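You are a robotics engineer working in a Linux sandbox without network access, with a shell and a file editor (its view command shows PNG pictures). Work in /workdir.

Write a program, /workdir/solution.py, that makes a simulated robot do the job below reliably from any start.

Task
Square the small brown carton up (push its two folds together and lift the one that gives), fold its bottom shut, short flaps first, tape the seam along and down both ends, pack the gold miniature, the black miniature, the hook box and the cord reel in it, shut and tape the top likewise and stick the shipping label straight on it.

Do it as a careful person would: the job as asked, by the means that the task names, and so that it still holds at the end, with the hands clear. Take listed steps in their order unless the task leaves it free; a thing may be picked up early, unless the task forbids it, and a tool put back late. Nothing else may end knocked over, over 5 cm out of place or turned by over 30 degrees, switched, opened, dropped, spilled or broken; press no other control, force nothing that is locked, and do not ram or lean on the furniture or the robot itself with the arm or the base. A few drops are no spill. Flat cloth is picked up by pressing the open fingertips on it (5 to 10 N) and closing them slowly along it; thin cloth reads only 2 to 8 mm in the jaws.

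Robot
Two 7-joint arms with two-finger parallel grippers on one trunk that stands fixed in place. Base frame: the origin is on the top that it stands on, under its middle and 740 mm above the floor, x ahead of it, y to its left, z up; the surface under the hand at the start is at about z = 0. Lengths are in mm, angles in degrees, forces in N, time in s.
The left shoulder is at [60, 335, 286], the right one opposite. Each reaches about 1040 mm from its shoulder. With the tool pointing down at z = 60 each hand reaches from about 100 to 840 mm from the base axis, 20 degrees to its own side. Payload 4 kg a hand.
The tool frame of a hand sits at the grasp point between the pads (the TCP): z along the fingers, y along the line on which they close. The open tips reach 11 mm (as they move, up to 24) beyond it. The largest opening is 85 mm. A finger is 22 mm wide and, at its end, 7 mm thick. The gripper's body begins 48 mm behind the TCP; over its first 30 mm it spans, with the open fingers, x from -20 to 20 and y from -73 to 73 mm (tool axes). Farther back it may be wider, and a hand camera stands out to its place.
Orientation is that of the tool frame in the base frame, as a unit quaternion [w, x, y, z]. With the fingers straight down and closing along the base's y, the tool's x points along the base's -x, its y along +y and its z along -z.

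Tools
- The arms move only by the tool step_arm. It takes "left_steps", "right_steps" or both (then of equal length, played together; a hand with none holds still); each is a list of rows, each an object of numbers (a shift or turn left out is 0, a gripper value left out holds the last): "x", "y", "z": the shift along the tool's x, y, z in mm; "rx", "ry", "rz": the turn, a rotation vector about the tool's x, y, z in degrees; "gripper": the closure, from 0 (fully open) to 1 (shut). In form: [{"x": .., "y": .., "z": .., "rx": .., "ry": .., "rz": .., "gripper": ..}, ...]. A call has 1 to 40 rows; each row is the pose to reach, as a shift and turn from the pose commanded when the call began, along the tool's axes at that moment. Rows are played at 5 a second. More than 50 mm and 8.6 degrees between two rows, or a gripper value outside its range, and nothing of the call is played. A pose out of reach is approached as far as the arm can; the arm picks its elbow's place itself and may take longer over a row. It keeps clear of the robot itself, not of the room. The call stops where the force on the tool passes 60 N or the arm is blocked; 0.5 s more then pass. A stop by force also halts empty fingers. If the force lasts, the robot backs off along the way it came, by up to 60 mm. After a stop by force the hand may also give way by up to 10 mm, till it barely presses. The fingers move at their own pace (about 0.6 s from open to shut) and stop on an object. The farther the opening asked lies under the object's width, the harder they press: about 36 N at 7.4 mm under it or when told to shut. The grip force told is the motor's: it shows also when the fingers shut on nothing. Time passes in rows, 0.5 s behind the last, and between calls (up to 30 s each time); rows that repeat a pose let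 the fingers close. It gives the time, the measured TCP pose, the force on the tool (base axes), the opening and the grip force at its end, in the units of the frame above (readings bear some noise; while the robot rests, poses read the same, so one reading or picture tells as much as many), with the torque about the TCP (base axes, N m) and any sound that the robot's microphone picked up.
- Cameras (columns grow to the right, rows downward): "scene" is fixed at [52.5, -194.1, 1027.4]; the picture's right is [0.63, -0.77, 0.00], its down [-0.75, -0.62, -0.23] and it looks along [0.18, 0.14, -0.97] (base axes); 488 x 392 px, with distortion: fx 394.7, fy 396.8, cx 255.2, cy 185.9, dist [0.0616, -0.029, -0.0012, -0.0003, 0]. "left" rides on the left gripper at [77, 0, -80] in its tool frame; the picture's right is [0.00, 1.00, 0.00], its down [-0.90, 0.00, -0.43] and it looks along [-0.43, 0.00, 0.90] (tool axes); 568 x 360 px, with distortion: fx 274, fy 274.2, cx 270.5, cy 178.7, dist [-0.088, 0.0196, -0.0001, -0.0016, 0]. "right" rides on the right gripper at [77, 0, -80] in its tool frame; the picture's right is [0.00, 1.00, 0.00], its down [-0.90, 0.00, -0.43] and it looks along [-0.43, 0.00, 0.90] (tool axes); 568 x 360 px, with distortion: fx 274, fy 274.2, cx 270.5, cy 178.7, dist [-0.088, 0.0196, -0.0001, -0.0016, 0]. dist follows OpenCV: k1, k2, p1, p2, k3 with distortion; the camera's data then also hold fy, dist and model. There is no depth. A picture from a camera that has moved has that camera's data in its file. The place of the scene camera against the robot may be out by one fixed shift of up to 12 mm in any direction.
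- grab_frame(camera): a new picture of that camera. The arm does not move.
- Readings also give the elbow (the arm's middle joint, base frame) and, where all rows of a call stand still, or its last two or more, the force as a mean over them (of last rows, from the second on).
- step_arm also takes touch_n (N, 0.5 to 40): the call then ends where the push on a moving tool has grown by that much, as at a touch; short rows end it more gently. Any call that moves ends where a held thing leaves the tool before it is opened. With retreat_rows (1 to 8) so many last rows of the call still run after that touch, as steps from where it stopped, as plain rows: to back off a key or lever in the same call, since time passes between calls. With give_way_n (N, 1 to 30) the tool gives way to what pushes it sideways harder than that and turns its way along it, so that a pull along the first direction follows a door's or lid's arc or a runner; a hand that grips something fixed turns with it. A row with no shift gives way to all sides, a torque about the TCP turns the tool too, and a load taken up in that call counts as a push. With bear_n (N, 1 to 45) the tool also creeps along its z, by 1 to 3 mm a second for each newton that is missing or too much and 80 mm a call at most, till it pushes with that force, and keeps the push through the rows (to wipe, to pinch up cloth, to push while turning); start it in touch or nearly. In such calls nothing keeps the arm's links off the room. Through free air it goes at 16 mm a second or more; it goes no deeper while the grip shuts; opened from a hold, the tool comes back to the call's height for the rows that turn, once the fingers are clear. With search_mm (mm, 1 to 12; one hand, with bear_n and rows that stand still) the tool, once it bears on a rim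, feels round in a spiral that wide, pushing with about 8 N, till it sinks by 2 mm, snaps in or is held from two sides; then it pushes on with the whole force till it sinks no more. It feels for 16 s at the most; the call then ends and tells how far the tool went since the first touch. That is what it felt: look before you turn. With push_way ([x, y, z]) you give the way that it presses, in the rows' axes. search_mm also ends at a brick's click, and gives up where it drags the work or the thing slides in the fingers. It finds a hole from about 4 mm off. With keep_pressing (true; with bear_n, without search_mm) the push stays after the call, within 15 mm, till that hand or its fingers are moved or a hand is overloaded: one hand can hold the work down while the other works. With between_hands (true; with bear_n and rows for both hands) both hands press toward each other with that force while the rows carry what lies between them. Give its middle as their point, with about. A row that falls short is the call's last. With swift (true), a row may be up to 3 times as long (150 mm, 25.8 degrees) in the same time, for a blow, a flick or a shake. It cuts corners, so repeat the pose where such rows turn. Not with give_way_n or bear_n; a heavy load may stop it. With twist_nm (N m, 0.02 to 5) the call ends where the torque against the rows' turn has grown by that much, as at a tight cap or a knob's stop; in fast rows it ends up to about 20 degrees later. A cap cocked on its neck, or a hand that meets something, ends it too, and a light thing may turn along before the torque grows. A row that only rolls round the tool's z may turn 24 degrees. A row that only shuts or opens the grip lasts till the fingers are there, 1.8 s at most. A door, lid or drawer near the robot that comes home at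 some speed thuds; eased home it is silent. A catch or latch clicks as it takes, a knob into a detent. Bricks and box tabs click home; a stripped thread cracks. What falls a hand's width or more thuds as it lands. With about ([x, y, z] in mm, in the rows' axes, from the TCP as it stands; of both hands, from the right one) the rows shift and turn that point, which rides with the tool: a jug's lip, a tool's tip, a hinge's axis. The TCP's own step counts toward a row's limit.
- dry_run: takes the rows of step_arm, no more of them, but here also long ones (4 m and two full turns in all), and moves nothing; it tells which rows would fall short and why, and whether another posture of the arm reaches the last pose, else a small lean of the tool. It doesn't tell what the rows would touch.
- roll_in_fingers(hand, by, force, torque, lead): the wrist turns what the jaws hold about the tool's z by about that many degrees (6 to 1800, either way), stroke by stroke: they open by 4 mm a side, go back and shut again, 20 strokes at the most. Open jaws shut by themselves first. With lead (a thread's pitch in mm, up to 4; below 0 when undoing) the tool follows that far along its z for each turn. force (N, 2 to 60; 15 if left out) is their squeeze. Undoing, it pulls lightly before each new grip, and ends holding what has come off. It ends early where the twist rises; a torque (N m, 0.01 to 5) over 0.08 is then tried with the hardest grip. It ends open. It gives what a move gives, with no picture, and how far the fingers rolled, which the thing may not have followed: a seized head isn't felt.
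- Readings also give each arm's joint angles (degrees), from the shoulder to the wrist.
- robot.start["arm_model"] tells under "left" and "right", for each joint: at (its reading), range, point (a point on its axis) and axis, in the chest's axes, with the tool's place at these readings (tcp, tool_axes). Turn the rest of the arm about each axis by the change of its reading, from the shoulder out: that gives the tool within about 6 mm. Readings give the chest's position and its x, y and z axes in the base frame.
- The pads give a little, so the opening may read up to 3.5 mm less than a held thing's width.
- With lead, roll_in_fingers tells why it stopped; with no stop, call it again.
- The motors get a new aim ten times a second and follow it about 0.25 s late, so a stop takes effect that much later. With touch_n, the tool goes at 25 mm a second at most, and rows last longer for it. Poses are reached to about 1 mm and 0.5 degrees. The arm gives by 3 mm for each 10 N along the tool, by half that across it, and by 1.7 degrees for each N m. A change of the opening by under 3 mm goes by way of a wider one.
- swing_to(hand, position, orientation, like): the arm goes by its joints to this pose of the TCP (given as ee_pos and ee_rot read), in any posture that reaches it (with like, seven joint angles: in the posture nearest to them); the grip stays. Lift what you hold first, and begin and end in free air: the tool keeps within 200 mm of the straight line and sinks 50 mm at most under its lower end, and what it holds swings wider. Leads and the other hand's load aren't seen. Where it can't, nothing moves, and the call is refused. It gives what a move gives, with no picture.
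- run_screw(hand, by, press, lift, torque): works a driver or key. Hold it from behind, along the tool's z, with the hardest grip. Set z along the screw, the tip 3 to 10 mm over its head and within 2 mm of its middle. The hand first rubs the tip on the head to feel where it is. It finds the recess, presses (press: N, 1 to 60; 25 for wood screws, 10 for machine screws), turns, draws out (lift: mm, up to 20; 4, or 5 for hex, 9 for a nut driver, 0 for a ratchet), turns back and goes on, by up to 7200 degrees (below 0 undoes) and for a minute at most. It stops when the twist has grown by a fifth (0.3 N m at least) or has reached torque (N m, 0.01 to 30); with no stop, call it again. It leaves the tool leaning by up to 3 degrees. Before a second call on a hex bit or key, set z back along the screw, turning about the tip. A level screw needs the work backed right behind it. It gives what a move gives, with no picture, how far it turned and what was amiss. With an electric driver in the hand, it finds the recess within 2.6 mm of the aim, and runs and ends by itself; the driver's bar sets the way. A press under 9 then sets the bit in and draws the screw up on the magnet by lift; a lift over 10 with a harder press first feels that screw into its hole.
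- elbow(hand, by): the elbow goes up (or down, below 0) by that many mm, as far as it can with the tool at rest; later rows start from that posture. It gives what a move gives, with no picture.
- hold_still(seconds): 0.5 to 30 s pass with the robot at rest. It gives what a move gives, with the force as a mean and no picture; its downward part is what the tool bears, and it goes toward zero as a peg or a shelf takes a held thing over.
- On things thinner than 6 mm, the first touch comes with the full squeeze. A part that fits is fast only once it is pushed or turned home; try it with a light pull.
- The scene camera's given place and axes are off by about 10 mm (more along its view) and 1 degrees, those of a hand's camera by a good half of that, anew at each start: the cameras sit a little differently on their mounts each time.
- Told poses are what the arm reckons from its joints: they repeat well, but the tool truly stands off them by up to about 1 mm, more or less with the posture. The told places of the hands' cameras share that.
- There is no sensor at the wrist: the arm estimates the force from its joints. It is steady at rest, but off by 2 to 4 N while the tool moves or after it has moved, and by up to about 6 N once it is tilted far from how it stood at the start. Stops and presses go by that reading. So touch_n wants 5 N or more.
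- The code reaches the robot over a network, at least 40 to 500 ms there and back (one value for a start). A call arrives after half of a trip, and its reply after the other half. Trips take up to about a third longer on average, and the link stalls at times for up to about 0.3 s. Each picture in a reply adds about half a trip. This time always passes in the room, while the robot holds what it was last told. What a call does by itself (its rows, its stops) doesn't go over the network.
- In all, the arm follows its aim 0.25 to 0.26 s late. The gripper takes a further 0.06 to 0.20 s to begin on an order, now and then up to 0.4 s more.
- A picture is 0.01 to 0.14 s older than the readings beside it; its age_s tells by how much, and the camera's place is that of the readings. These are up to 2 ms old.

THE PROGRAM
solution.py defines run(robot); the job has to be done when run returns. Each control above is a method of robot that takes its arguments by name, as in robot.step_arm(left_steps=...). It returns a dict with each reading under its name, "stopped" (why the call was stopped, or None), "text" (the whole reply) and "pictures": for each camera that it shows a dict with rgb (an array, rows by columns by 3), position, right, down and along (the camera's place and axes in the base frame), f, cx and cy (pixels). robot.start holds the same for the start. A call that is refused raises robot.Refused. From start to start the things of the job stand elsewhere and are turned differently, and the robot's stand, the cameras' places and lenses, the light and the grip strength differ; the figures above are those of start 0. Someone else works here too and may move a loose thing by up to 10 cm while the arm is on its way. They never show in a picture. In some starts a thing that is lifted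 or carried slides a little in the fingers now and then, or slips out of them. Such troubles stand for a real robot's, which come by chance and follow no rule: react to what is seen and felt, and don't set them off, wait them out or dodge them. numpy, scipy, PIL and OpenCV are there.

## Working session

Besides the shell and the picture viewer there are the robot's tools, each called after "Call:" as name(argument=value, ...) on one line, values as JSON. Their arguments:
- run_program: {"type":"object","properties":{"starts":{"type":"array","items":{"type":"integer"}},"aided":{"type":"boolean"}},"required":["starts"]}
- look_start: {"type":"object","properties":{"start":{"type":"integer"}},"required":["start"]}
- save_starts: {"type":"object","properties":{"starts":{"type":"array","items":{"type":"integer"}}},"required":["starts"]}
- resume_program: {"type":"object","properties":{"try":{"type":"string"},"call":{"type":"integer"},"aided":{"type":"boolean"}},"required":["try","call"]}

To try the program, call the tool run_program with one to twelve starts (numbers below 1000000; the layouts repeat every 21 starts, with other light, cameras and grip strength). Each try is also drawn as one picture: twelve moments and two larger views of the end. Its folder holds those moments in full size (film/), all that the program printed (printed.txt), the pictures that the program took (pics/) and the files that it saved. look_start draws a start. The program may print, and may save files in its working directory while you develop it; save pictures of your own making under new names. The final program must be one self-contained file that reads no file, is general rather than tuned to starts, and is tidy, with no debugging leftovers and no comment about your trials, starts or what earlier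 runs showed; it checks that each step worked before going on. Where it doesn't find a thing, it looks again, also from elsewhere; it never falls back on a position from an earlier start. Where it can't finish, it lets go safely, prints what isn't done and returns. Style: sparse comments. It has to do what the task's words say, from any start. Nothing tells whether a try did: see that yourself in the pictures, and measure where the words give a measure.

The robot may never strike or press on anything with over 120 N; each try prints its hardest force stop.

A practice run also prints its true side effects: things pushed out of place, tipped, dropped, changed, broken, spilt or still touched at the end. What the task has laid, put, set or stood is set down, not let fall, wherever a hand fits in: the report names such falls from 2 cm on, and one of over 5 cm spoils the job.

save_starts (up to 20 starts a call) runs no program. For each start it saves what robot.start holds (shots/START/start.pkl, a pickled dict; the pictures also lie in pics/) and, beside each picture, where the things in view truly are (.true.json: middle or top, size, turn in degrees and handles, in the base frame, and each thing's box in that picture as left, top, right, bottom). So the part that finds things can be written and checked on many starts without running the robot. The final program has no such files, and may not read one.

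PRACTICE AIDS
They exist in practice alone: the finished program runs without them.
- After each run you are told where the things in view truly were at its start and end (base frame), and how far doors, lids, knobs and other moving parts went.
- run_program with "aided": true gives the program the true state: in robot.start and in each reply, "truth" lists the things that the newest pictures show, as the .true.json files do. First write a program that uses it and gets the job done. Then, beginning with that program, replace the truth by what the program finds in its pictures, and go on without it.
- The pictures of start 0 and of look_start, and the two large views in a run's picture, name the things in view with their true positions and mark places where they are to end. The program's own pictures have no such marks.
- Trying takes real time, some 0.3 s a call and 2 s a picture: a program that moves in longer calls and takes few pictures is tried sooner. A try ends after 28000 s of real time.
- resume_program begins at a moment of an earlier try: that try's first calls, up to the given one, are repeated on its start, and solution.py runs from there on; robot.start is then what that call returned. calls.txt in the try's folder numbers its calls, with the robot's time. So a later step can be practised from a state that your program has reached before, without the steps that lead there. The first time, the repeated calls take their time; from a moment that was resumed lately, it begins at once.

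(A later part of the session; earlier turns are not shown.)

```bash
cd /workdir && cat src/p0.py src/p3.py
```

```text
"""Makes up the small brown carton, packs it, tapes it and labels it. Lengths in mm, angles in degrees."""
import re
from heapq import heappop, heappush
from itertools import combinations, product

import cv2
import numpy as np
from scipy.optimize import least_squares
from scipy.spatial.transform import Rotation

X, Y, Z = np.eye(3)
HANDS = ('left', 'right')


class Trouble(Exception):
    pass


class Slipped(Trouble):
    pass


# ---------------------------------------------------------------- geometry

def V(*a):
    return np.array(a, float)


def unit(v):
    return v / np.linalg.norm(v, axis=-1, keepdims=True)


def rot(axis, deg):
    x, y, z = unit(axis)
    K = np.array([[0, -z, y], [z, 0, -x], [-y, x, 0]])
    return np.eye(3) + np.sin(np.radians(deg)) * K + (1 - np.cos(np.radians(deg))) * K @ K


def rvec(R):
    return np.degrees(Rotation.from_matrix(R).as_rotvec())


def rmat(v):
    return Rotation.from_rotvec(np.radians(v)).as_matrix()


def slerp(R0, R1, k):
    return R0 @ rmat(k * rvec(R0.T @ R1))


def frame(z, x):
    z = unit(z)
    x = unit(x - z * (x @ z))
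    return np.column_stack([x, np.cross(z, x), z])


def heading(v):
    return np.degrees(np.arctan2(v[1], v[0]))


def wrap(deg, period=360):
    return (deg + period / 2) % period - period / 2


def ground(p, z=0.):
    return V(p[0], p[1], z)


class Block:
    """An upright block; c is the middle of its underside."""

    def __init__(self, c, yaw, size):
        self.c, self.yaw, self.size = V(*c), float(yaw), V(*size)
        self.R = rot(Z, yaw)

    def at(self, x=0., y=0., z=0.):
        return self.c + self.R @ V(x, y, z)

    def part(self, x, y, size, z=0.):
        return Block(self.at(x, y, z), self.yaw, size)

    def put(self, pose):
        """A pose given in the block's frame, in the base frame."""
        return (self.at(*pose[0]), self.R @ pose[1]) + tuple(pose[2:])

    def corners(self):
        return self.c + np.array(list(product((-.5, .5), (-.5, .5), (0, 1)))) * self.size @ self.R.T

    def distance(self, P):
        d = np.abs((P - self.at(z=self.size[2] / 2)) @ self.R) - self.size / 2
        return np.linalg.norm(np.maximum(d, 0), axis=-1) + np.minimum(d.max(-1), 0)

    def gap(self, other):
        axes = np.hstack([self.R, other.R])
        a, b = self.corners() @ axes, other.corners() @ axes
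        return np.maximum(a.min(0) - b.max(0), b.min(0) - a.max(0)).max()

    def off(self, other, period=360):
        """How far the corners are from those of the same block elsewhere."""
        turn = np.radians(abs(wrap(self.yaw - other.yaw, period)))
        return np.linalg.norm(self.c - other.c) + turn * self.size[:2].max() / 2


def between(a, b, k):
    return Block(a.c + (b.c - a.c) * k, a.yaw + (b.yaw - a.yaw) * k, a.size)


# ---------------------------------------------------------------- the arms

JOINTS = np.array([[60, 330, 157.6], [60, 335.4, 285.9], [60, 341.8, 496.3], [60, 335.4, 706.6],
                   [60, 329, 915], [60, 328.8, 1021], [60, 328.7, 1188.4], [60, 328.7, 1330.5]])
AXES = np.array([-Z, Y, Z, Y, Z, Y, Z])
LOW, HIGH = V(-175, -126, -175, 2, -175, -117, -175), V(175, 126, 175, 145, 175, 117, 175)
SIDE = {'left': 1, 'right': -1}
CAMERA = V(77, 0, -80)


def forward(hand, q):
    """Tool position and axes, joint positions and joint axes."""
    mirror = V(1, SIDE[hand], 1)
    P, A = JOINTS * mirror, AXES * mirror * SIDE[hand]
    R, p, points, axes = np.eye(3), P[0], [], []
    for j in range(7):
        points.append(p)
        axes.append(R @ A[j])
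        R = R @ rot(A[j], q[j])
        p = p + R @ (P[j + 1] - P[j])
    return p, R * V(-1, -1, 1), np.array(points), np.array(axes)


def inverse(hand, p, R, q):
    """Joint angles near q, with its third joint kept, and the error left."""
    q = V(*q)
    for _ in range(50):
        p1, R1, points, axes = forward(hand, q)
        e = np.r_[(p - p1) / 300, np.radians(rvec(R @ R1.T))]
        if np.abs(e).max() < 3e-4:
            break
        J = np.vstack([np.cross(axes, p1 - points).T / 300, axes.T])
        J[:, 2] = 0
        dq = J.T @ np.linalg.solve(J @ J.T + 3e-4 * np.eye(6), e)
        q += np.degrees(dq * min(1, .5 / (np.abs(dq).max() + 1e-9)))
        q[[0, 4, 6]] = wrap(q[[0, 4, 6]])
    return q, np.abs(e).max()


def posture(hand, p, R, swivel=0):
    """Elbow-up joint angles for a pose, and their margin to the limits (below 0: out of reach)."""
    wrist = p - 309.5 * R[:, 2] - JOINTS[1] * V(1, SIDE[hand], 1)
    for q5, q7 in ((0, 90), (0, -90), (70, 0), (-70, 0)):
        q, error = inverse(hand, p, R, [-SIDE[hand] * heading(wrist), 20, swivel, 110, q5, 50, q7])
        if abs(q[4]) > 90:
            q[4:] = wrap(q[4] + 180), -q[5], wrap(q[6] + 180)
        if error < 1e-3:
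            return q, np.minimum(q - LOW, HIGH - q).min()
    return q, -90.


def reach(width):
    """How far the fingertips stand out beyond the TCP."""
    return np.interp(width, [0, 20, 45, 65, 85], [24, 23.7, 21.5, 17.5, 11])


def hand_balls(width):
    """The hand as balls (x, y, z, radius) in the tool frame; the first twelve are the fingertips."""
    r, k = reach(width), 43 + .12 * width
    balls = [(x, s * (width / 2 + 4), r - d, 5.5) for d in (5, 18, 32) for s in (-1, 1) for x in (-6, 6)]
    balls += [(0, s * (width / 2 + 12), r - 48, 14) for s in (-1, 1)]
    balls += [(0, y * k, -65, 20) for y in (-1, -.5, 0, .5, 1)]
    balls += [(80, 0, -88, 19), (55, 0, -105, 16), (42, 20, -152, 25), (42, -20, -152, 25)]
    return np.array(balls + [(0, 0, z, 42) for z in (-105, -140, -180, -225, -270)] + [(0, 0, -309, 50)])


def placed(balls, p, R):
    return np.c_[p + balls[:, :3] @ R.T, balls[:, 3]]


def arm_balls(hand, q, width):
    """Hand, then six balls of the forearm, then the elbow and seven of the upper arm."""
    p, R, J, _ = forward(hand, q)
    links = [np.r_[J[5] + (J[3] - J[5]) * t, 44] for t in np.linspace(.15, .85, 6)] + [np.r_[J[3], 58]]
    links += [np.r_[J[3] + (J[1] - J[3]) * t, 46] for t in np.linspace(.12, .88, 7)]
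    return np.vstack([placed(hand_balls(width), p, R), links])


def touching(point, R, out, width=0.):
    """Pose and opening at which the foremost edge of the fingertips meets a surface (normal: out) at point."""
    k = np.clip(R.T @ out / .06, -1, 1)
    return point - R @ V(-11 * k[0], -(7 + width / 2) * k[1], reach(width)), R, width


def rolling(point, R, out, width=0.):
    """Like touching, but the fingertips roll over the surface as it turns, and don't slide."""
    k = np.clip(R.T @ out / .06, -1, 1)
    edge = R @ V(-11 * k[0], -(7 + width / 2) * k[1], 0)
    along = edge - out * (edge @ out)
    return touching(point + along * np.linalg.norm(edge) / max(np.linalg.norm(along), 1e-6), R, out, width)


def shifted(pose, by):
    return (pose[0] + by,) + tuple(pose[1:])


def looking(eye, target, up):
    """The pose whose camera sits at eye and looks at target, with the picture's top toward up."""
    R = frame(target - eye, up) @ rot(Y, 25.46)
    return eye - R @ CAMERA, R


# ---------------------------------------------------------------- moving and looking

MAST = np.array([(0, 0, z, 52) for z in (10, 45)] + [(x, 0, 101, 26) for x in (50, 25, 0, -25, -50)]
                + [(-.2 * z, 0, 110 + z, 20) for z in range(0, 700, 25)])
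BRACKET = Block((14, 0, 92), 0, (120, 48, 19))
COLUMNS = {h: np.array([(60, 330 * SIDE[h], z, 48) for z in range(65, 300, 28)]) for h in HANDS}
ROOM = [BRACKET, Block((300, -800, 0), 0, (2000, 200, 2000)), Block((850, 0, 0), 0, (200, 2000, 2000)),
        Block((750, 500, 600), 0, (320, 800, 600))]
NOTHING = np.zeros((0, 4))


def other(hand):
    return HANDS[hand == 'left']


def ball_gap(A, B):
    return (np.linalg.norm(A[:, None, :3] - B[:, :3], axis=2) - A[:, 3:] - B[:, 3]).min()


def block_gap(balls, block):
    return (block.distance(balls[:, :3]) - balls[:, 3]).min()


class Rig:
    """The robot, what it was last told, what it carries and what stands round it."""

    def __init__(self, robot):
        self.robot, self.last = robot, robot.start
        self.aim = {h: self.pose(h) for h in HANDS}
        self.load = {h: NOTHING for h in HANDS}
        self.mounts = {h: np.zeros(6) for h in HANDS}
        self.table, self.things = {}, {}
        self.random = np.random.default_rng(0)

    def pose(self, hand):
        w, x, y, z = self.last[hand + '_ee_rot']
        return V(*self.last[hand + '_ee_pos']), Rotation.from_quat([x, y, z, w]).as_matrix()

    def joints(self, hand):
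        return V(*self.last[hand + '_joint angles'])

    def width(self, hand):
        return self.last[hand + '_grip_width']

    def give(self, hand, point=(0, 0, 0)):
        """How far a point of the tool is pushed from where it was told to be."""
        (p, R), (p0, R0) = self.pose(hand), self.aim[hand]
        return p - p0 + (R - R0) @ point

    def balls(self, hand, q=None):
        q = self.joints(hand) if q is None else q
        return np.vstack([placed(self.load[hand], *forward(hand, q)[:2]), arm_balls(hand, q, self.width(hand))])

    def gaps(self, hand, q, rest):
        """Clearances of the arm at q, each less its safety margin; rest: the balls of the other arm."""
        A = self.balls(hand, q)
        blocks = ROOM + [b for thing in self.things.values() for b in thing]
        return np.array([ball_gap(A, rest) - 50, ball_gap(A[:-14], np.vstack([A[-7:], COLUMNS[hand]])) - 35,
                         ball_gap(A, np.vstack([MAST, COLUMNS[other(hand)]])) - 35, (A[:, 2] - A[:, 3]).min() - 30]
                        + [block_gap(A, b) - 25 for b in blocks])

    def clearance(self, hand, q):
        return self.gaps(hand, q, self.balls(other(hand))).min()

    def move(self, left=None, right=None, v=40, w=7.5, hold=0, within=None, **options):
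        """Goes straight through poses (place, axes[, opening]), by v mm and w degrees a row at most.

        Returns False if a touch that was asked for ended the move."""
        ways = {h: way if isinstance(way, list) else [way] for h, way in zip(HANDS, (left, right)) if way is not None}
        if within:
            ways = {h: [within.put(pose) for pose in way] for h, way in ways.items()}
        rows = [{h: self.aim[h] for h in ways}]
        for k in range(max(map(len, ways.values()))):
            begin, end = rows[-1], {h: way[min(k, len(way) - 1)] for h, way in ways.items()}
            n = int(max(max(np.linalg.norm(end[h][0] - begin[h][0]) / v,
                            np.linalg.norm(rvec(begin[h][1].T @ end[h][1])) / w) for h in ways) - 1e-6) + 1
            rows += [{h: (begin[h][0] + (end[h][0] - begin[h][0]) * i / n, slerp(begin[h][1], end[h][1], i / n)) + end[h][2:]
                      for h in ways} for i in range(1, n + 1)]
        rows, failures = rows[1:] + rows[-1:] * hold, 0
        while rows:
            steps = {h + '_steps': [self.row(h, row[h]) for row in rows[:40]] for h in ways}
            try:
                self.last = self.robot.step_arm(**steps, **options)
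            except self.robot.Refused as refusal:
                raise Trouble(f'a move was refused: {refusal}')
            stopped = self.last['stopped']
            short = re.findall(r'(left|right) hand out of reach[^:]*: row (\d+)', self.last['text'])
            done = int(short[0][1]) if short else min(len(rows), 40)
            self.aim.update({h: self.pose(h) if stopped or h in dict(short) else rows[done - 1][h][:2] for h in ways})
            if short and not stopped:
                failures += 1
                if failures > 3 or any(np.linalg.norm(self.aim[h][0] - rows[done - 1][h][0]) > 15 for h in ways):
                    raise Trouble(f'the {short[0][0]} hand fell short')
            if not stopped:
                rows = rows[done:]
            elif self.let_go(stopped):
                rest = rows[max(int(stopped.split()[2]) - 1, 0):]
                return self.move(**{h: [row[h] for row in rest] for h in ways}, v=48, w=8.4, **options)
            elif 'touch_n' in options:
                return False
            else:
                raise Trouble(f'the arm was stopped {stopped}')
            if any(np.linalg.norm(self.give(h)) > 25 for h in ways):
                self.aim.update({h: self.pose(h) for h in ways})
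                raise Trouble('the arms were in each other\'s way')
        return True

    def both(self, pairs, **options):
        return self.move(*map(list, zip(*pairs)), **options)

    def go(self, hand, way, **options):
        return self.move(**{hand: way}, **options)

    def grip(self, hand, width):
        self.go(hand, self.aim[hand] + (width,), hold=2)
        return self.width(hand)

    def row(self, hand, pose):
        p, R = self.aim[hand]
        row = dict(zip(('x', 'y', 'z', 'rx', 'ry', 'rz'), np.r_[R.T @ (pose[0] - p), rvec(R.T @ pose[1])].tolist()))
        if len(pose) > 2:
            row['gripper'] = float(np.clip(1 - pose[2] / 85, 0, 1))
        return row

    def let_go(self, stopped):
        """Whether a stop only tells that the fingers came off something that they weren't carrying."""
        if 'held thing left' not in stopped:
            return False
        for hand in HANDS:
            if len(self.load[hand]) and other(hand) + ' hand' not in stopped:
                raise Slipped(f'the load slipped out of the {hand} hand')
        return True

    def swing(self, hand, q, pose=None):
        p, R = pose[:2] if pose else forward(hand, q)[:2]
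        x, y, z, w = Rotation.from_matrix(R).as_quat().tolist()
        self.last = self.robot.swing_to(hand=hand, position=p.tolist(), orientation=[w, x, y, z], like=q.tolist())
        stopped = self.last['stopped']
        self.aim[hand] = self.pose(hand) if stopped else (p, R)
        if stopped and not self.let_go(stopped):
            raise Trouble(f'the arm was stopped {stopped}')
        if stopped:
            self.swing(hand, q, pose)

    def route(self, hand, goal, detour):
        """Joint angles to go through, clear of all that is known."""
        start, rest = self.joints(hand), self.balls(other(hand))
        need = np.minimum(0, np.minimum(self.gaps(hand, start, rest), self.gaps(hand, goal, rest)) - 3)

        def free(q):
            return (np.minimum(LOW, start) <= q).all() and (q <= np.maximum(HIGH, start)).all() and (self.gaps(hand, q, rest) >= need).all()

        def joined(a, b):
            ks = np.linspace(0, 1, int(np.abs(b - a).max() / 3) + 2)[1:-1]
            return all(free(a + (b - a) * k) for k in self.random.permutation(ks))

        def cost(a, b):
            return np.linalg.norm((a - b) * (1, 1, .8, 1, .5, .5, .3))

        if not detour and joined(start, goal):
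            return [goal]
        nodes = [start, goal]
        for q, by in product((start, goal), (70 * Z, 150 * Z, 250 * Z, V(90, 0, 90))):
            p, R = forward(hand, q)[:2]
            nodes.append(inverse(hand, p + by, R, q)[0])
        for spread in np.linspace(5, 35, 110):
            a, b = self.random.choice(10, 2, replace=False)
            nodes.append(nodes[a] + (nodes[b] - nodes[a]) * self.random.random() + self.random.normal(0, spread, 7))
        nodes = nodes[:2] + [q for q in nodes[2:] if free(q)]
        heap, done = [(0, 0, [0])], set()
        while heap:
            _, length, path = heappop(heap)
            if path[-1] in done or path == [0, 1] or path[1:] and not joined(nodes[path[-2]], nodes[path[-1]]):
                continue
            if path[-1] == 1:
                return [nodes[k] for k in path[1:]]
            done.add(path[-1])
            for k in set(range(len(nodes))) - done:
                further = length + cost(nodes[path[-1]], nodes[k]) + 10
                heappush(heap, (further + cost(nodes[k], goal), further, path + [k]))

    def travel(self, hand, pose, swivel=0):
        """Goes to a pose through free air, ending in the arm's usual posture."""
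        goal, margin = posture(hand, *pose[:2], swivel)
        if margin < 0:
            raise Trouble(f'a place is out of reach of the {hand} hand')
        for attempt in range(5):
            try:
                for q in self.route(hand, goal, attempt > 1) or ():
                    start = self.joints(hand)
                    n = int(np.abs(q - start)[:6].max() / (20 if attempt else 50)) + 1
                    for k in range(1, n + 1):
                        self.swing(hand, start + (q - start) * k / n, pose if q is goal and k == n else None)
                    if q is goal:
                        return
            except self.robot.Refused:
                pass
        raise Trouble(f'the {hand} arm found no way')

    def view(self, hand, picture):
        view = View(picture, self.mounts[hand])
        fingers = placed(hand_balls(self.width(hand))[:19], *self.pose(hand))
        view.hide(np.vstack([fingers + (0, 0, 0, 4), self.balls(other(hand)) + (0, 0, 0, 8), MAST + (0, 0, 0, 4)]
                            + [c + (0, 0, 0, 7) for c in COLUMNS.values()]))
        if hand in self.table:
            view.sort_colours(self.table[hand])
        return view

    def look(self, hand):
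        return self.view(hand, self.robot.grab_frame(camera=hand)['pictures'][hand])

    def look_from(self, hand, eyes, target, ups=(X, Y, -Y, -X)):
        """A view of target from the first of the eyes that the camera can get to, or None."""
        for eye in eyes:
            options = []
            for up in ups:
                if np.linalg.norm(np.cross(unit(target - eye), unit(up))) > .4:
                    pose = looking(eye, target, up)
                    q, margin = posture(hand, *pose)
                    if margin > 6 and self.clearance(hand, q) > -5:
                        options.append((np.linalg.norm((q - self.joints(hand)) * (1, 1, 1, 1, 1, 1, .5)), pose))
            if options:
                self.travel(hand, min(options, key=lambda o: o[0])[1])
                return self.look(hand)
```

```bash
cd /workdir && cat src/p4.py
```

```text
# ---------------------------------------------------------------- hand poses for the single steps

DOWN = frame(-Z, X)
PARK = {'left': (V(300, 470, 300), DOWN), 'right': (V(300, -400, 330), DOWN)}
SURVEY = {'left': [((400, 150, 400), (220, 170, 0), X), ((260, 190, 400), (260, 170, 0), X),
                   ((300, 230, 330), (480, -50, 80), Z), ((330, 200, 430), (330, 120, 0), V(.3, -1, 0)),
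                   ((330, 100, 420), (330, 170, 0), V(-.3, -1, 0))],
          'right': [((330, -470, 380), (230, -470, 0), X), ((330, -130, 430), (180, -170, 0), X),
                    ((300, -420, 320), (470, -130, 80), Z), ((280, -300, 430), (300, -230, 0), V(.3, 1, 0)),
                    ((300, -100, 420), (300, -220, 0), V(-.3, 1, 0))]}
LIFT = frame(V(0, -.3, -1), X)
ON_GUN = V(-52, -17, 0), frame(V(1, 0, -1), X)
FLOOR = 8
SLOTS = {'gold miniature': (19.5, -45, 90), 'black miniature': (-19.5, -45, 90),
         'hook box': (0, 55, -90), 'cord reel': (0, 55, -90)}


def on_flap(hinge, out, angle, R, radius, gap=0):
    """Shut fingertips on the outside of a flap that is folded in by angle."""
    c, s = np.cos(np.radians(angle)), np.sin(np.radians(angle))
    normal = c * out + s * Z
    return rolling(hinge + radius * (c * Z - s * out) + (2 + gap) * normal, R, normal)


def gun_at(y, z, steep):
    """The tape gun with its roller at y and z over the seam, and its handle ahead and raised by steep."""
    G = frame(X, V(0, np.cos(np.radians(steep)), -np.sin(np.radians(steep))))
    return V(0, y, z) - G @ ROLLER, G


def pinching(edge, width, pitch=50):
    """The left hand at the edge of a label that runs along x; its lower pad stays put as the fingers shut."""
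    Q = rot(Y, pitch)
    R = frame(Q @ rot(Z, -42) @ X, -Q @ rot(Z, -42) @ Y)
    return edge + Q @ V(11, 0, width / 2) - 24 * R[:, 2], R, width


def gun_balls(p, R):
    """The tape gun as balls in the frame of a tool that has the pose p, R on it."""
    balls = np.array([(x, -17, 0, 18) for x in range(-140, -20, 24)] + [(*c, 0, 34) for c in circle(27, *HUB[:2])[::3]]
                     + [(x, y, z, 14) for x, y in ((100, -32), (125, -20), (140, -49)) for z in (-16, 16)], float)
    return np.c_[(balls[:, :3] - p) @ R, balls[:, 3]]


def packing_place(name, size, hold, packed):
    """A steady place in the carton's frame where the hand fits in, as near as may be to the thing's usual one."""
    walls = [Block((145 * s, 0, 0), 0, (100, 400, 200)) for s in (-1, 1)] + [Block((0, 160 * s, 0), 0, (400, 100, 200)) for s in (-1, 1)]
    usual = SLOTS[name]
    places = [usual] + list(product(range(-60, 61, 10), range(-75, 76, 10), (90, -90)))
    for x, y, yaw in sorted(places, key=lambda p: np.linalg.norm(np.subtract(p, usual) * (1, 1, .1))):
        under = [b for b in packed if b.gap(Block((x, y, 0), yaw, (size[0], size[1], 200))) < 3]
        z = max([FLOOR] + [b.c[2] + b.size[2] for b in under])
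        steady = not under or any(b.c[2] + b.size[2] == z and b.part(0, 0, b.size - (24, 24, 0)).distance(V(x, y, z)) < 1 for b in under)
        spot = Block((x, y, z), yaw, size)
        hand = placed(hand_balls(min(size[1] + 8, 85)), *spot.put((hold * Z, DOWN)))
        if (steady and z + size[2] < 94 and min(spot.gap(b) for b in walls) > 6
                and min(block_gap(hand, b) for b in walls + packed) > 1):
            return spot
    raise Trouble(f'there is no room for the {name}')


def ways_to_lie(name):
    a, b, c = ITEMS[name][1]
    return [(a, b, c), (a, c, b)] + ([] if name == 'cord reel' else [(max(b, c), min(b, c), a)])


class Rise:
    """How the flat carton slides while it is squared up, and how the hands stand to it meanwhile.

    In the sliding frame the left fold stays at y = 205 and the right fold comes toward it."""
    ANGLES = (0, 8, 14, 20, 26, 33, 41, 50, 62, 76, 90)
    USUAL = V(20, 38, -.68, .02, -.78, .55, -.9, .55, 18)
    LEAST, MOST = V(-30, 0, -1, 0, -1, .25, -1.3, .4, 0), V(40, 42, 0, .4, 0, 1, 0, 1.2, 25)

    def __init__(self, x):
        self.x, self.knots, self.fold, self.z = x, x[:12].reshape(4, 3), 203, 3
        self.left_x, self.right_x = x[12:14]
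        self.leans = [frame(V(a, b, -1), -Y) for a, b in x[14:20].reshape(3, 2)]
        self.pitch = x[20]

    def place(self, angle):
        x, y, yaw = (np.interp(angle, (8, 26, 50, 90), column) for column in self.knots.T)
        return Block((x, y, 0), yaw, FLAT)

    def tube(self):
        return self.place(90).part(0, self.fold - 97, (TUBE[2], TUBE[0], TUBE[1]))

    def lifting(self, y, z):
        """The half-open left hand with the pad of its outer finger at y and the tip at z."""
        return V(self.left_x, y, z) - LIFT @ V(0, 22.5 * np.sign(LIFT[1, 1]), 21), LIFT, 45

    def stopping(self, y, z=6, k=0):
        R = slerp(*self.leans[:2], k)
        return V(self.right_x, y, z) - R @ V(-11, 0, 24), R, 0

    def beside(self):
        return self.place(0).put(self.lifting(215, 3)), self.place(0).put(self.stopping(-213))

    def hands(self, angle):
        """From 90 degrees on the left hand goes on alone; its inner finger then presses the carton on to the bench."""
        squeeze = np.interp(angle, [4, 10, 18, 33, 50, 70, 90], [9.2, 6.3, 4.2, 2.9, 1.7, 1, 0])
        k, at = np.interp(angle, [30, 90], [0, 1]), self.place(angle)
        t, pushed = np.radians(angle), np.radians(min(angle, 90))
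        return (at.put(self.lifting(self.fold - squeeze + 220 * (np.cos(t) - np.cos(pushed)),
                                    self.z + 220 * np.sin(t) - np.interp(angle, [20, 70, 90], [0, 3, 11]))),
                at.put(self.stopping(squeeze - 205 + 220 * (1 - np.cos(pushed)), 6 + 8 * k, k)))

    def leaving(self):
        return [self.place(90).put(self.stopping(y, z, 1)) for y, z in ((-7, 45), (-22, 130), (-37, 265))]

    def clamping(self, z, angle, half):
        """Both hands on the tube's side walls as it turns upright: the left turns it, the right is a pivot."""
        Q, tube = rot(Y, angle), self.tube()
        P = z * Z + Q @ V(-28, 0, 52)
        return (tube.put(rolling(P + half * Y, Q @ rot(Z, self.pitch * angle / 90) @ frame(-Y, X), Y, 85)),
                tube.put(touching(P - half * Y, self.leans[2], -Y)))

    def outside(self, P, angle):
        """How far points are outside the carton."""
        at, t = self.place(angle), np.radians(angle)
        x, y, z = ((P - at.c) @ at.R).T
        y = y - 205 + 220 * np.cos(np.radians(min(angle, 90)))
        slant, over = y * np.sin(t) - z * np.cos(t), 220 * np.cos(t)
        return np.max([np.abs(x) - 146, z - 220 * np.sin(t) - 10, slant, -slant - 190 * np.sin(t) - 6,
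                       y - max(over, 0), min(over, 0) - 190 - y], 0)


def edge_points(block):
    C = block.corners()
    return np.vstack([np.linspace(C[i], C[j], int(np.linalg.norm(C[i] - C[j]) / 14) + 2)
                      for i, j in combinations(range(8), 2) if i ^ j in (1, 2, 4)])


def plan_rise(flat, things, like=None):
    """The Rise that keeps carton and hands clearest of everything, and its least clearance.

    It may begin somewhere else, unless it is to be like an earlier one."""
    blocks = [b for name, thing in things.items() for b in thing if name != 'carton'] + [BRACKET]
    column = np.vstack([np.c_[circle(48, 60, -330), np.full(24, z)] for z in range(40, 240, 25)])
    points = np.vstack([edge_points(b) for b in blocks[:-1]] + [column])
    points = points[(points[:, 0] < 600) & (points[:, 2] < 240) & (np.abs(points[:, 1] + 100) < 380)]
    bracket = edge_points(BRACKET)
    fixed = np.vstack([*COLUMNS.values(), MAST[2:12]])
    balls = {width: hand_balls(width)[6:] for width in (0, 45, 85)}
    here = V(*flat.c[:2], flat.yaw)

    def rise_of(x):
        return Rise(np.r_[here if like else x[:3], x[3:]])

    def clearances(x):
        rise = rise_of(x)
        at, standing = rise.place(0), rise.tube().part(0, 0, (TUBE[1], TUBE[0], TUBE[2]))
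        pairs = [rise.hands(a) for a in Rise.ANGLES] + [rise.beside()]
        pairs += [(pairs[0][0], pose) for pose in rise.leaving()]
        pairs += [rise.clamping(*a) for a in ((113, 0, 120), (232, 0, 93), (260, 90, 93), (146, 90, 115))]
        gaps = [rise.outside(points, a).min() + 3 for a in Rise.ANGLES + (108, 126)] + [standing.distance(points).min()]
        # A flap that brushes the bracket gives way.
        gaps += [rise.outside(bracket, a).min() + 8 for a in Rise.ANGLES]
        gaps += [between(flat, at, k).distance(points).min() + 12 for k in (.4, .7)]
        for hand, poses in zip(HANDS, zip(*pairs)):
            B = np.array([placed(balls[width], p, R) for p, R, width in poses])
            gaps += list((np.min([b.distance(B[..., :3]) for b in blocks], 0) - B[..., 3]).min(1))
            gaps += list((np.linalg.norm(B[:, :, None, :3] - fixed[:, :3], axis=3) - B[..., 3:] - fixed[:, 3]).min((1, 2)) - 20)
            gaps += list(np.linalg.norm(B[:, -1, :3] - JOINTS[1] * V(1, SIDE[hand], 1), axis=1) - 240)
        return np.array(gaps + [(rise.outside(b[6:, :3], a) - b[6:, 3]).min() + 6 for b, a in zip(B, Rise.ANGLES)])

    def misfit(x):
        knots = np.vstack([here, rise_of(x).knots]) * (1, 1, 4)
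        return np.r_[np.maximum(16 - clearances(x), 0) ** 1.5 / 2, .02 * np.diff(knots, axis=0).ravel(), .02 * (knots[-1] - (190, -135, -100)),
                     2 * (x[12:] - Rise.USUAL) / (Rise.MOST - Rise.LEAST)]

    guesses = [np.r_[first, (first + 3 * V(*end)) / 4, end, end - V(19, 33, 0), Rise.USUAL]
               for first, end in product((here, V(185, -135, -25)), ((205, -120, -30), (235, -60, -20), (230, -80, -42)))]
    fits = []
    for x in [like.x] if like else guesses:
        fits.append(least_squares(misfit, x, bounds=(np.r_[[-np.inf] * 12, Rise.LEAST], np.r_[[np.inf] * 12, Rise.MOST]), max_nfev=30, ftol=.004,
                                  x_scale=np.r_[[40, 40, 10] * 4, (Rise.MOST - Rise.LEAST) / 3], diff_step=1e-3))
        if clearances(fits[-1].x).min() > 12:
            break
    x = min(fits, key=lambda fit: fit.cost).x
    return rise_of(x), clearances(x).min()
```

```bash
cd /workdir && sed -n 1,300p src/p5.py
```

```text
# ---------------------------------------------------------------- the job

class Job:
    def __init__(self, robot):
        self.rig = Rig(robot)
        self.flat = self.rise = self.box = self.gun = self.label = self.home = None
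        self.on_gun, self.items, self.packed = ON_GUN, {}, {}

    def steps(self):
        return [('look round', self.survey), ('square the carton up', self.square), ('stand it up', self.stand),
                ('shut and tape the bottom', lambda: self.seal(WALLS + FLAP)), ('turn it over', self.turn_over),
                ('pack it', self.pack), ('shut and tape the top', lambda: self.seal(WALLS)),
                ('stick the label on', self.stick_label)]

    def park(self, hand):
        if np.linalg.norm(self.rig.pose(hand)[0] - PARK[hand][0]) > 10:
            self.rig.travel(hand, PARK[hand])

    # ---- finding things

    def seek(self, what, finder, hand, near, radius, views=()):
        """Calls finder(views, near, radius), with more views from elsewhere until it finds the thing."""
        views = list(views)
        found = finder(views, near, radius) if views else None
        for x, y, z in ((90, 0, 400), (150, -110, 370), (150, 110, 370), (-20, -90, 430), (-20, 90, 430), (230, 0, 340)):
            if found:
                return found
            eyes = [V(near[0] + x + more, near[1] + y, z) for more in (0, 70, 140)]
            if view := self.rig.look_from(hand, eyes, ground(near)):
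                views.append(view)
                found = finder(views, near, radius + 100) if len(views) > 1 else None
        if not found:
            raise Trouble(f"the {what} wasn't found")
        return found

    def approach(self, what, finder, thing, hovers, period=180):
        """Brings the hands over a thing, following it if it has been moved, and returns where it is."""
        for _ in range(4):
            poses = hovers(thing)
            for hand, (pose, swivel) in poses.items():
                self.rig.travel(hand, pose, swivel)
            views = [self.rig.look(hand) for hand in poses]
            seen = finder(views, thing.c, 12)
            if seen and seen.off(thing, period) < 9:
                return thing
            thing = self.seek(what, finder, list(poses)[-1], thing.c, 30)
            self.note(what, thing)
        raise Trouble(f"the {what} doesn't stay in one place")

    def note(self, name, thing):
        """Keeps where a thing is, and the room that it takes."""
        blocks = [thing]
        if name == 'label':
            self.label = thing
            self.rig.things['feeder'] = [thing.part(30, 0, (110, 116, LABEL_Z), -LABEL_Z)]
        elif name == 'tape gun':
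            self.gun = thing
            blocks = [Block(thing.at(*HUB[:2]), yaw, (106, 44, 58)) for yaw in range(0, 180, 45)]
            blocks += [thing.part(112, -25, (84, 76, 56)), thing.part(-85, -17, (138, 24, 46))]
        elif name in ITEMS:
            self.items[name] = thing
        self.rig.things[name] = blocks

    def survey(self):
        rig = self.rig
        rig.things = {'unknown': [Block((350, -100, 0), 0, (800, 1100, 105)), Block((620, -150, 0), 0, (260, 700, 265))]}
        views = {h: [rig.view(h, rig.last['pictures'][h])] for h in HANDS}
        rig.move(*[rig.aim[h] + (85,) for h in HANDS])
        for hand in HANDS:
            self.park(other(hand))
            for eye, target, up in SURVEY[hand]:
                if view := rig.look_from(hand, [V(*eye), V(*eye) + 50 * Z], V(*target), [up]):
                    views[hand].append(view)
        left, right = views['left'], views['right']
        points = calibrate(left + right, list(rig.mounts.values()))
        for hand in HANDS:
            rig.table[hand] = table_colour(views[hand])
            for view in views[hand]:
                view.sort_colours(rig.table[hand])
        self.flat = self.seek('carton', find_flat, 'right', V(150, -180), 190, left + right)
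        self.note('carton', self.flat)
        self.note('label', self.seek('label', find_label, 'right', V(330, -330), 170, right))
        self.note('tape gun', self.seek('tape gun', find_gun, 'right', V(160, -500), 170, right))
        for name in ('cord reel', 'gold miniature', 'hook box', 'black miniature'):
            self.note(name, self.seek(name, self.item_finder(name), 'left', V(260, 200), 270, left))
        middle = np.mean([item.c for item in self.items.values()], axis=0)
        self.note('board', self.seek('board', find_board, 'left', middle, 90, left))
        if leaflet := find_leaflet(points):
            rig.things['leaflet'] = leaflet
            del rig.things['unknown']
        else:
            rig.things['leaflet'] = rig.things.pop('unknown')[1:]
        feeder = rig.things['feeder'][0].corners()
        self.home = Block((np.clip(self.label.corners()[:, 0].min() - 38, 222, 243), np.clip(feeder[:, 1].max() + 158, -100, -45), 0), 0, TUBE)

    def item_finder(self, name, lies=None):
        others = [item for key, item in self.items.items() if key != name]
        lies = lies or [(ITEMS[name][1], BOARD[2])]
        return lambda views, near, radius: find_item(views, name, near, radius, others, lies)

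    def view_box(self, hand):
        eyes = [self.box.at(x, SIDE[hand] * y, z) for x, y, z in ((165, 260, 380), (150, 250, 440), (130, 300, 400), (60, 280, 420))]
        return self.rig.look_from(hand, eyes, self.box.at(z=70))

    def locate(self, height, hands=HANDS, views=()):
        """Finds the standing carton again; its outline is known up to height."""
        edges = ('foot', 'side', 'top') if height == self.box.size[2] else ('foot', 'side')
        views = list(views) + [view for hand in hands if (view := self.view_box(hand))]
        self.box = self.seek('carton', lambda views, near, radius: find_box(views, self.box, height, edges, radius),
                             hands[-1], self.box.c, 20, views)
        self.note('carton', self.box)
        return views

    def set_height(self, height):
        self.box = self.box.part(0, 0, TUBE[:2] + (height,))
        self.note('carton', self.box)

    # ---- squaring and standing up

    def measure_flat(self):
        flat = self.flat
        views = [self.rig.look_from(h, [flat.c + V(x, SIDE[h] * y, z) for x, y, z in ((130, 170, 400), (190, 190, 380), (190, 140, 440))],
                                    flat.at(20, 60 * SIDE[h])) for h in HANDS]
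        self.flat = self.seek('carton', find_flat, 'right', flat.c, 120, filter(None, views))
        self.note('carton', self.flat)

    def hover_over_flat(self, *poses):
        """Whether the carton is still in its place once the hands are over it."""
        rig = self.rig
        poses = [shifted(pose, 130 * Z) for pose in poses]
        for hand, pose in zip(HANDS, poses):
            rig.travel(hand, pose)
        rig.move(*poses, hold=1)
        seen = find_flat([rig.look(hand) for hand in HANDS], self.flat.c, 20)
        return seen is not None and seen.off(self.flat) < 16

    def slide(self, goal):
        """Pushes the flat carton over the bench with the left hand's open fingertips on its top."""
        rig, flat = self.rig, self.flat

        def on_top(at, z):
            return at.put(touching(V(35, 20, z), DOWN, Z, 85))

        self.park('right')
        if self.hover_over_flat(on_top(flat, 0)):
            rig.move(on_top(flat, 25), v=25)
            rig.move(on_top(flat, 6), v=4, hold=2)
            way = [between(flat, goal, k) for k in np.linspace(0, 1.05 + 3 / goal.off(flat), int(goal.off(flat) / 8) + 3)]
            rig.move([on_top(at, 6) for at in way[1:]] + [on_top(way[-2], 14), on_top(goal, 110)])
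            self.flat = goal
        self.measure_flat()

    def make_room(self):
        """Returns how to square the carton up, having pushed it to where that can begin."""
        rise, room = plan_rise(self.flat, self.rig.things)
        for _ in range(3):
            if rise.place(0).off(self.flat) < 25:
                now, left = plan_rise(self.flat, self.rig.things, rise)
                if left > min(room - 2, 9):
                    return now
            self.slide(rise.place(0))
        return plan_rise(self.flat, self.rig.things, rise)[0]

    def lift_fold(self, rise):
        """Pushes the two folds together and lifts the left one a little. Returns whether it came."""
        rig, place = self.rig, rise.place(0)
        left, right = rise.beside()
        rig.move(shifted(left, 20 * Z), shifted(right, 20 * Z), v=25)
        felt = rig.move(shifted(left, 8 * Z), right, v=4, touch_n=10)
        if felt:
            rig.move(shifted(left, -10 * Z), v=2, touch_n=6)
            rise.z = 4 + rig.pose('left')[0][2] - left[0][2]
            felt = rise.z < 7.5
        if felt:
            rig.move(rise.lifting(215, rise.z), rise.stopping(-205), within=place, v=4)
            felt = not rig.move(rise.lifting(185, rise.z), within=place, v=2, touch_n=8)
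        if felt:
            rise.fold = (rig.pose('left')[0] - place.put(rise.lifting(0, rise.z))[0]) @ place.R[:, 1]
            rig.move(*rise.hands(0), v=3, hold=2)
            rig.both([rise.hands(a) for a in range(2, 9, 2)], hold=2)
            if self.squeeze(place) > 6:
                return True
        rig.move(*[[shifted(rig.aim[h], place.R @ V(0, y * SIDE[h], z)) for y, z in ((10, 0), (10, 130))] for h in HANDS], v=20)
        return False

    def square(self):
        rig = self.rig
        for _ in range(4):
            rise = self.make_room()
            if self.hover_over_flat(*rise.beside()) and self.lift_fold(rise):
                break
            self.measure_flat()
        else:
            raise Trouble("the carton's fold didn't rise")
        rig.both([rise.hands(a) for a in np.r_[9:27, 28:51:1.5]], v=12, hold=2)
        if self.squeeze(rise.place(50)) < 1.5:
            raise Trouble("the carton fell flat again")
        rig.both([rise.hands(a) for a in range(52, 91, 2)], v=12, hold=2)
        rig.move(right=rise.leaving())
        # Bent well past square, the creases no longer pull the standing carton flat.
        rig.move([rise.hands(a)[0] for a in range(93, 127, 3)], hold=2)
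        rig.move([rise.hands(a)[0] for a in range(123, 89, -3)], hold=2)
        self.rise = rise
        self.note('carton', rise.tube())

    def squeeze(self, at):
        """How far what is between the hands pushes them apart."""
        return (self.rig.give('left') - self.rig.give('right')) @ at.R[:, 1]

    def stand(self):
        """Stands the tube on its top flaps and carries it to the work place."""
        rig, rise, tube, half = self.rig, self.rise, self.rise.tube(), 97
        across = tube.R[:, 1]
        rig.move(right=rise.clamping(113, 0, half + 25)[1])
        rig.move(right=rise.clamping(113, 0, half + 2)[1], v=8)
        # The lying tube would fall flat, so the left hand turns on the fingertip that holds it.
        (p, R), (goal, turned, _), tilt = rig.aim['left'], rise.clamping(113, 0, half)[0], rot(tube.R[:, 0], -5)
        pad = V(0, 22.5 * np.sign(LIFT[1, 1]), 21)
        way = [(p + (R - Q) @ pad, Q) for Q in (slerp(R, tilt @ turned, k) for k in np.linspace(0, 1, 11)[1:])]
        rig.move(way + [(goal + 13 * across + 15 * Z, tilt @ turned), (goal, turned, 85)], v=15, hold=2)
        rig.move(*rise.clamping(113, 0, half - 4), v=3, hold=2)
        self.check_squeeze(tube)
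        turn = [(119 + 146 * np.sin(np.radians(a)) + 113 * np.cos(np.radians(a)), a) for a in range(0, 91, 6)]
        rig.both([rise.clamping(z, a, half - 4) for z, a in turn + [(156, 90)]], v=20, hold=1)
        self.check_squeeze(tube)
        rig.move(*rise.clamping(143, 90, half - 4), v=3, hold=2)
        left, right = rise.clamping(146, 90, half + 20)
        rig.move(left, right, v=5)
        rig.move(shifted(left, 30 * across + 190 * Z), shifted(right, 190 * Z - 10 * across))
        self.box = Block(tube.c, tube.yaw + 90, TUBE)
        self.note('carton', self.box)

        def on_flaps(at, z, width):
            return [at.put((V(95 * s, 0, z), frame(-Z, -s * Y), width)) for s in (1, -1)]

        for hand, pose in zip(HANDS, on_flaps(self.box, 345, 68)):
            rig.travel(hand, pose)
        rig.move(*on_flaps(self.box, 345, 68), hold=1)
        rig.move(*on_flaps(self.box, 280, 68), v=20)
        rig.move(*on_flaps(self.box, 280, 0), hold=3)
        if min(rig.width(h) for h in HANDS) < 1:
            raise Trouble("the carton's flaps weren't caught")
        way = [between(self.box, self.home, k) for k in np.linspace(0, 1, 15)]
        rig.both([on_flaps(at, 295, 0) for at in way] + [on_flaps(self.home, 280, 0)], v=10, hold=2)
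        rig.move(*on_flaps(self.home, 280, 42), hold=2)
        rig.move(*on_flaps(self.home, 345, 42), v=25)
        self.box = self.home
        self.note('carton', self.box)
        self.locate(190)

    def check_squeeze(self, at):
        if self.squeeze(at) < 2:
            raise Trouble("the carton isn't between the hands")

    # ---- shutting and taping

    def fold_short_flaps(self, top):
        """Ends with the left hand's open fingers holding both down."""
        rig, box = self.rig, self.box

        def flap(s, angle, gap=0):
            return on_flap(V(25, 110 * s, top - 3), s * Y, angle, frame(V(-.2, -.62 * s, -1), s * Y), 58, gap)

        def holding(y, z):
            return touching(V(-25, y, top + z), frame(V(.176, 0, -1), X), Z, 85)

        hover = [shifted(flap(s, 0, 25), 80 * Z) for s in (1, -1)]
        for hand, pose in zip(HANDS, hover):
            rig.travel(hand, box.put(pose))
        rig.move(*hover, within=box, hold=2)
        rig.move(flap(1, 0, 20), flap(-1, 0, 20), within=box, v=20)
        rig.both([(flap(1, a), flap(-1, a)) for a in range(0, 96, 5)], within=box, v=8, hold=2)
        rig.move([flap(1, a) for a in range(90, 30, -10)] + [shifted(flap(1, 40), 95 * Z)], within=box)
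        rig.travel('left', box.put(holding(30, 130)))
        rig.move(holding(30, 60), within=box, v=20, hold=1)
        rig.move([holding(67.5 - 58 * np.sin(a), 58 * np.cos(a) - 2) for a in np.radians(range(35, 101, 5))], within=box, v=10, hold=2)
        rig.move(right=[shifted(flap(-1, 95), by) for by in (V(0, -40, 50), V(30, -70, 150))], within=box)
        return [holding(10, 20), holding(20, 130)]

    def fold_long_flaps(self, top, withdraw):
        """Ends with the left hand's open fingers astride the seam."""
        rig, box = self.rig, self.box
        R = frame(V(.34, -.34, -.87), Z)

        def far(angle, gap=0, lean=.78):
            return on_flap(V(95, -78, top), X, angle, frame(V(-lean, 0, -1), -Y), 58, gap)

        def near(angle, gap=0):
            return on_flap(V(-95, -80, top), -X, angle, R, 62, gap)

        def astride(width, z):
            return touching(V(0, -49, top + z) - unit(X + Y) * (85 - width) / 2, R, Z, width)

        rig.travel('right', box.put(shifted(far(0, 25, .5), 70 * Z)))
        rig.move(right=[shifted(far(0, 25, .5), 70 * Z), far(0, 20)], within=box, v=20)
        rig.move(right=[far(a) for a in range(0, 91, 5)] + [far(90, -4)], within=box, v=8, hold=2)
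        if withdraw:
            rig.move(withdraw, within=box, v=25)
```

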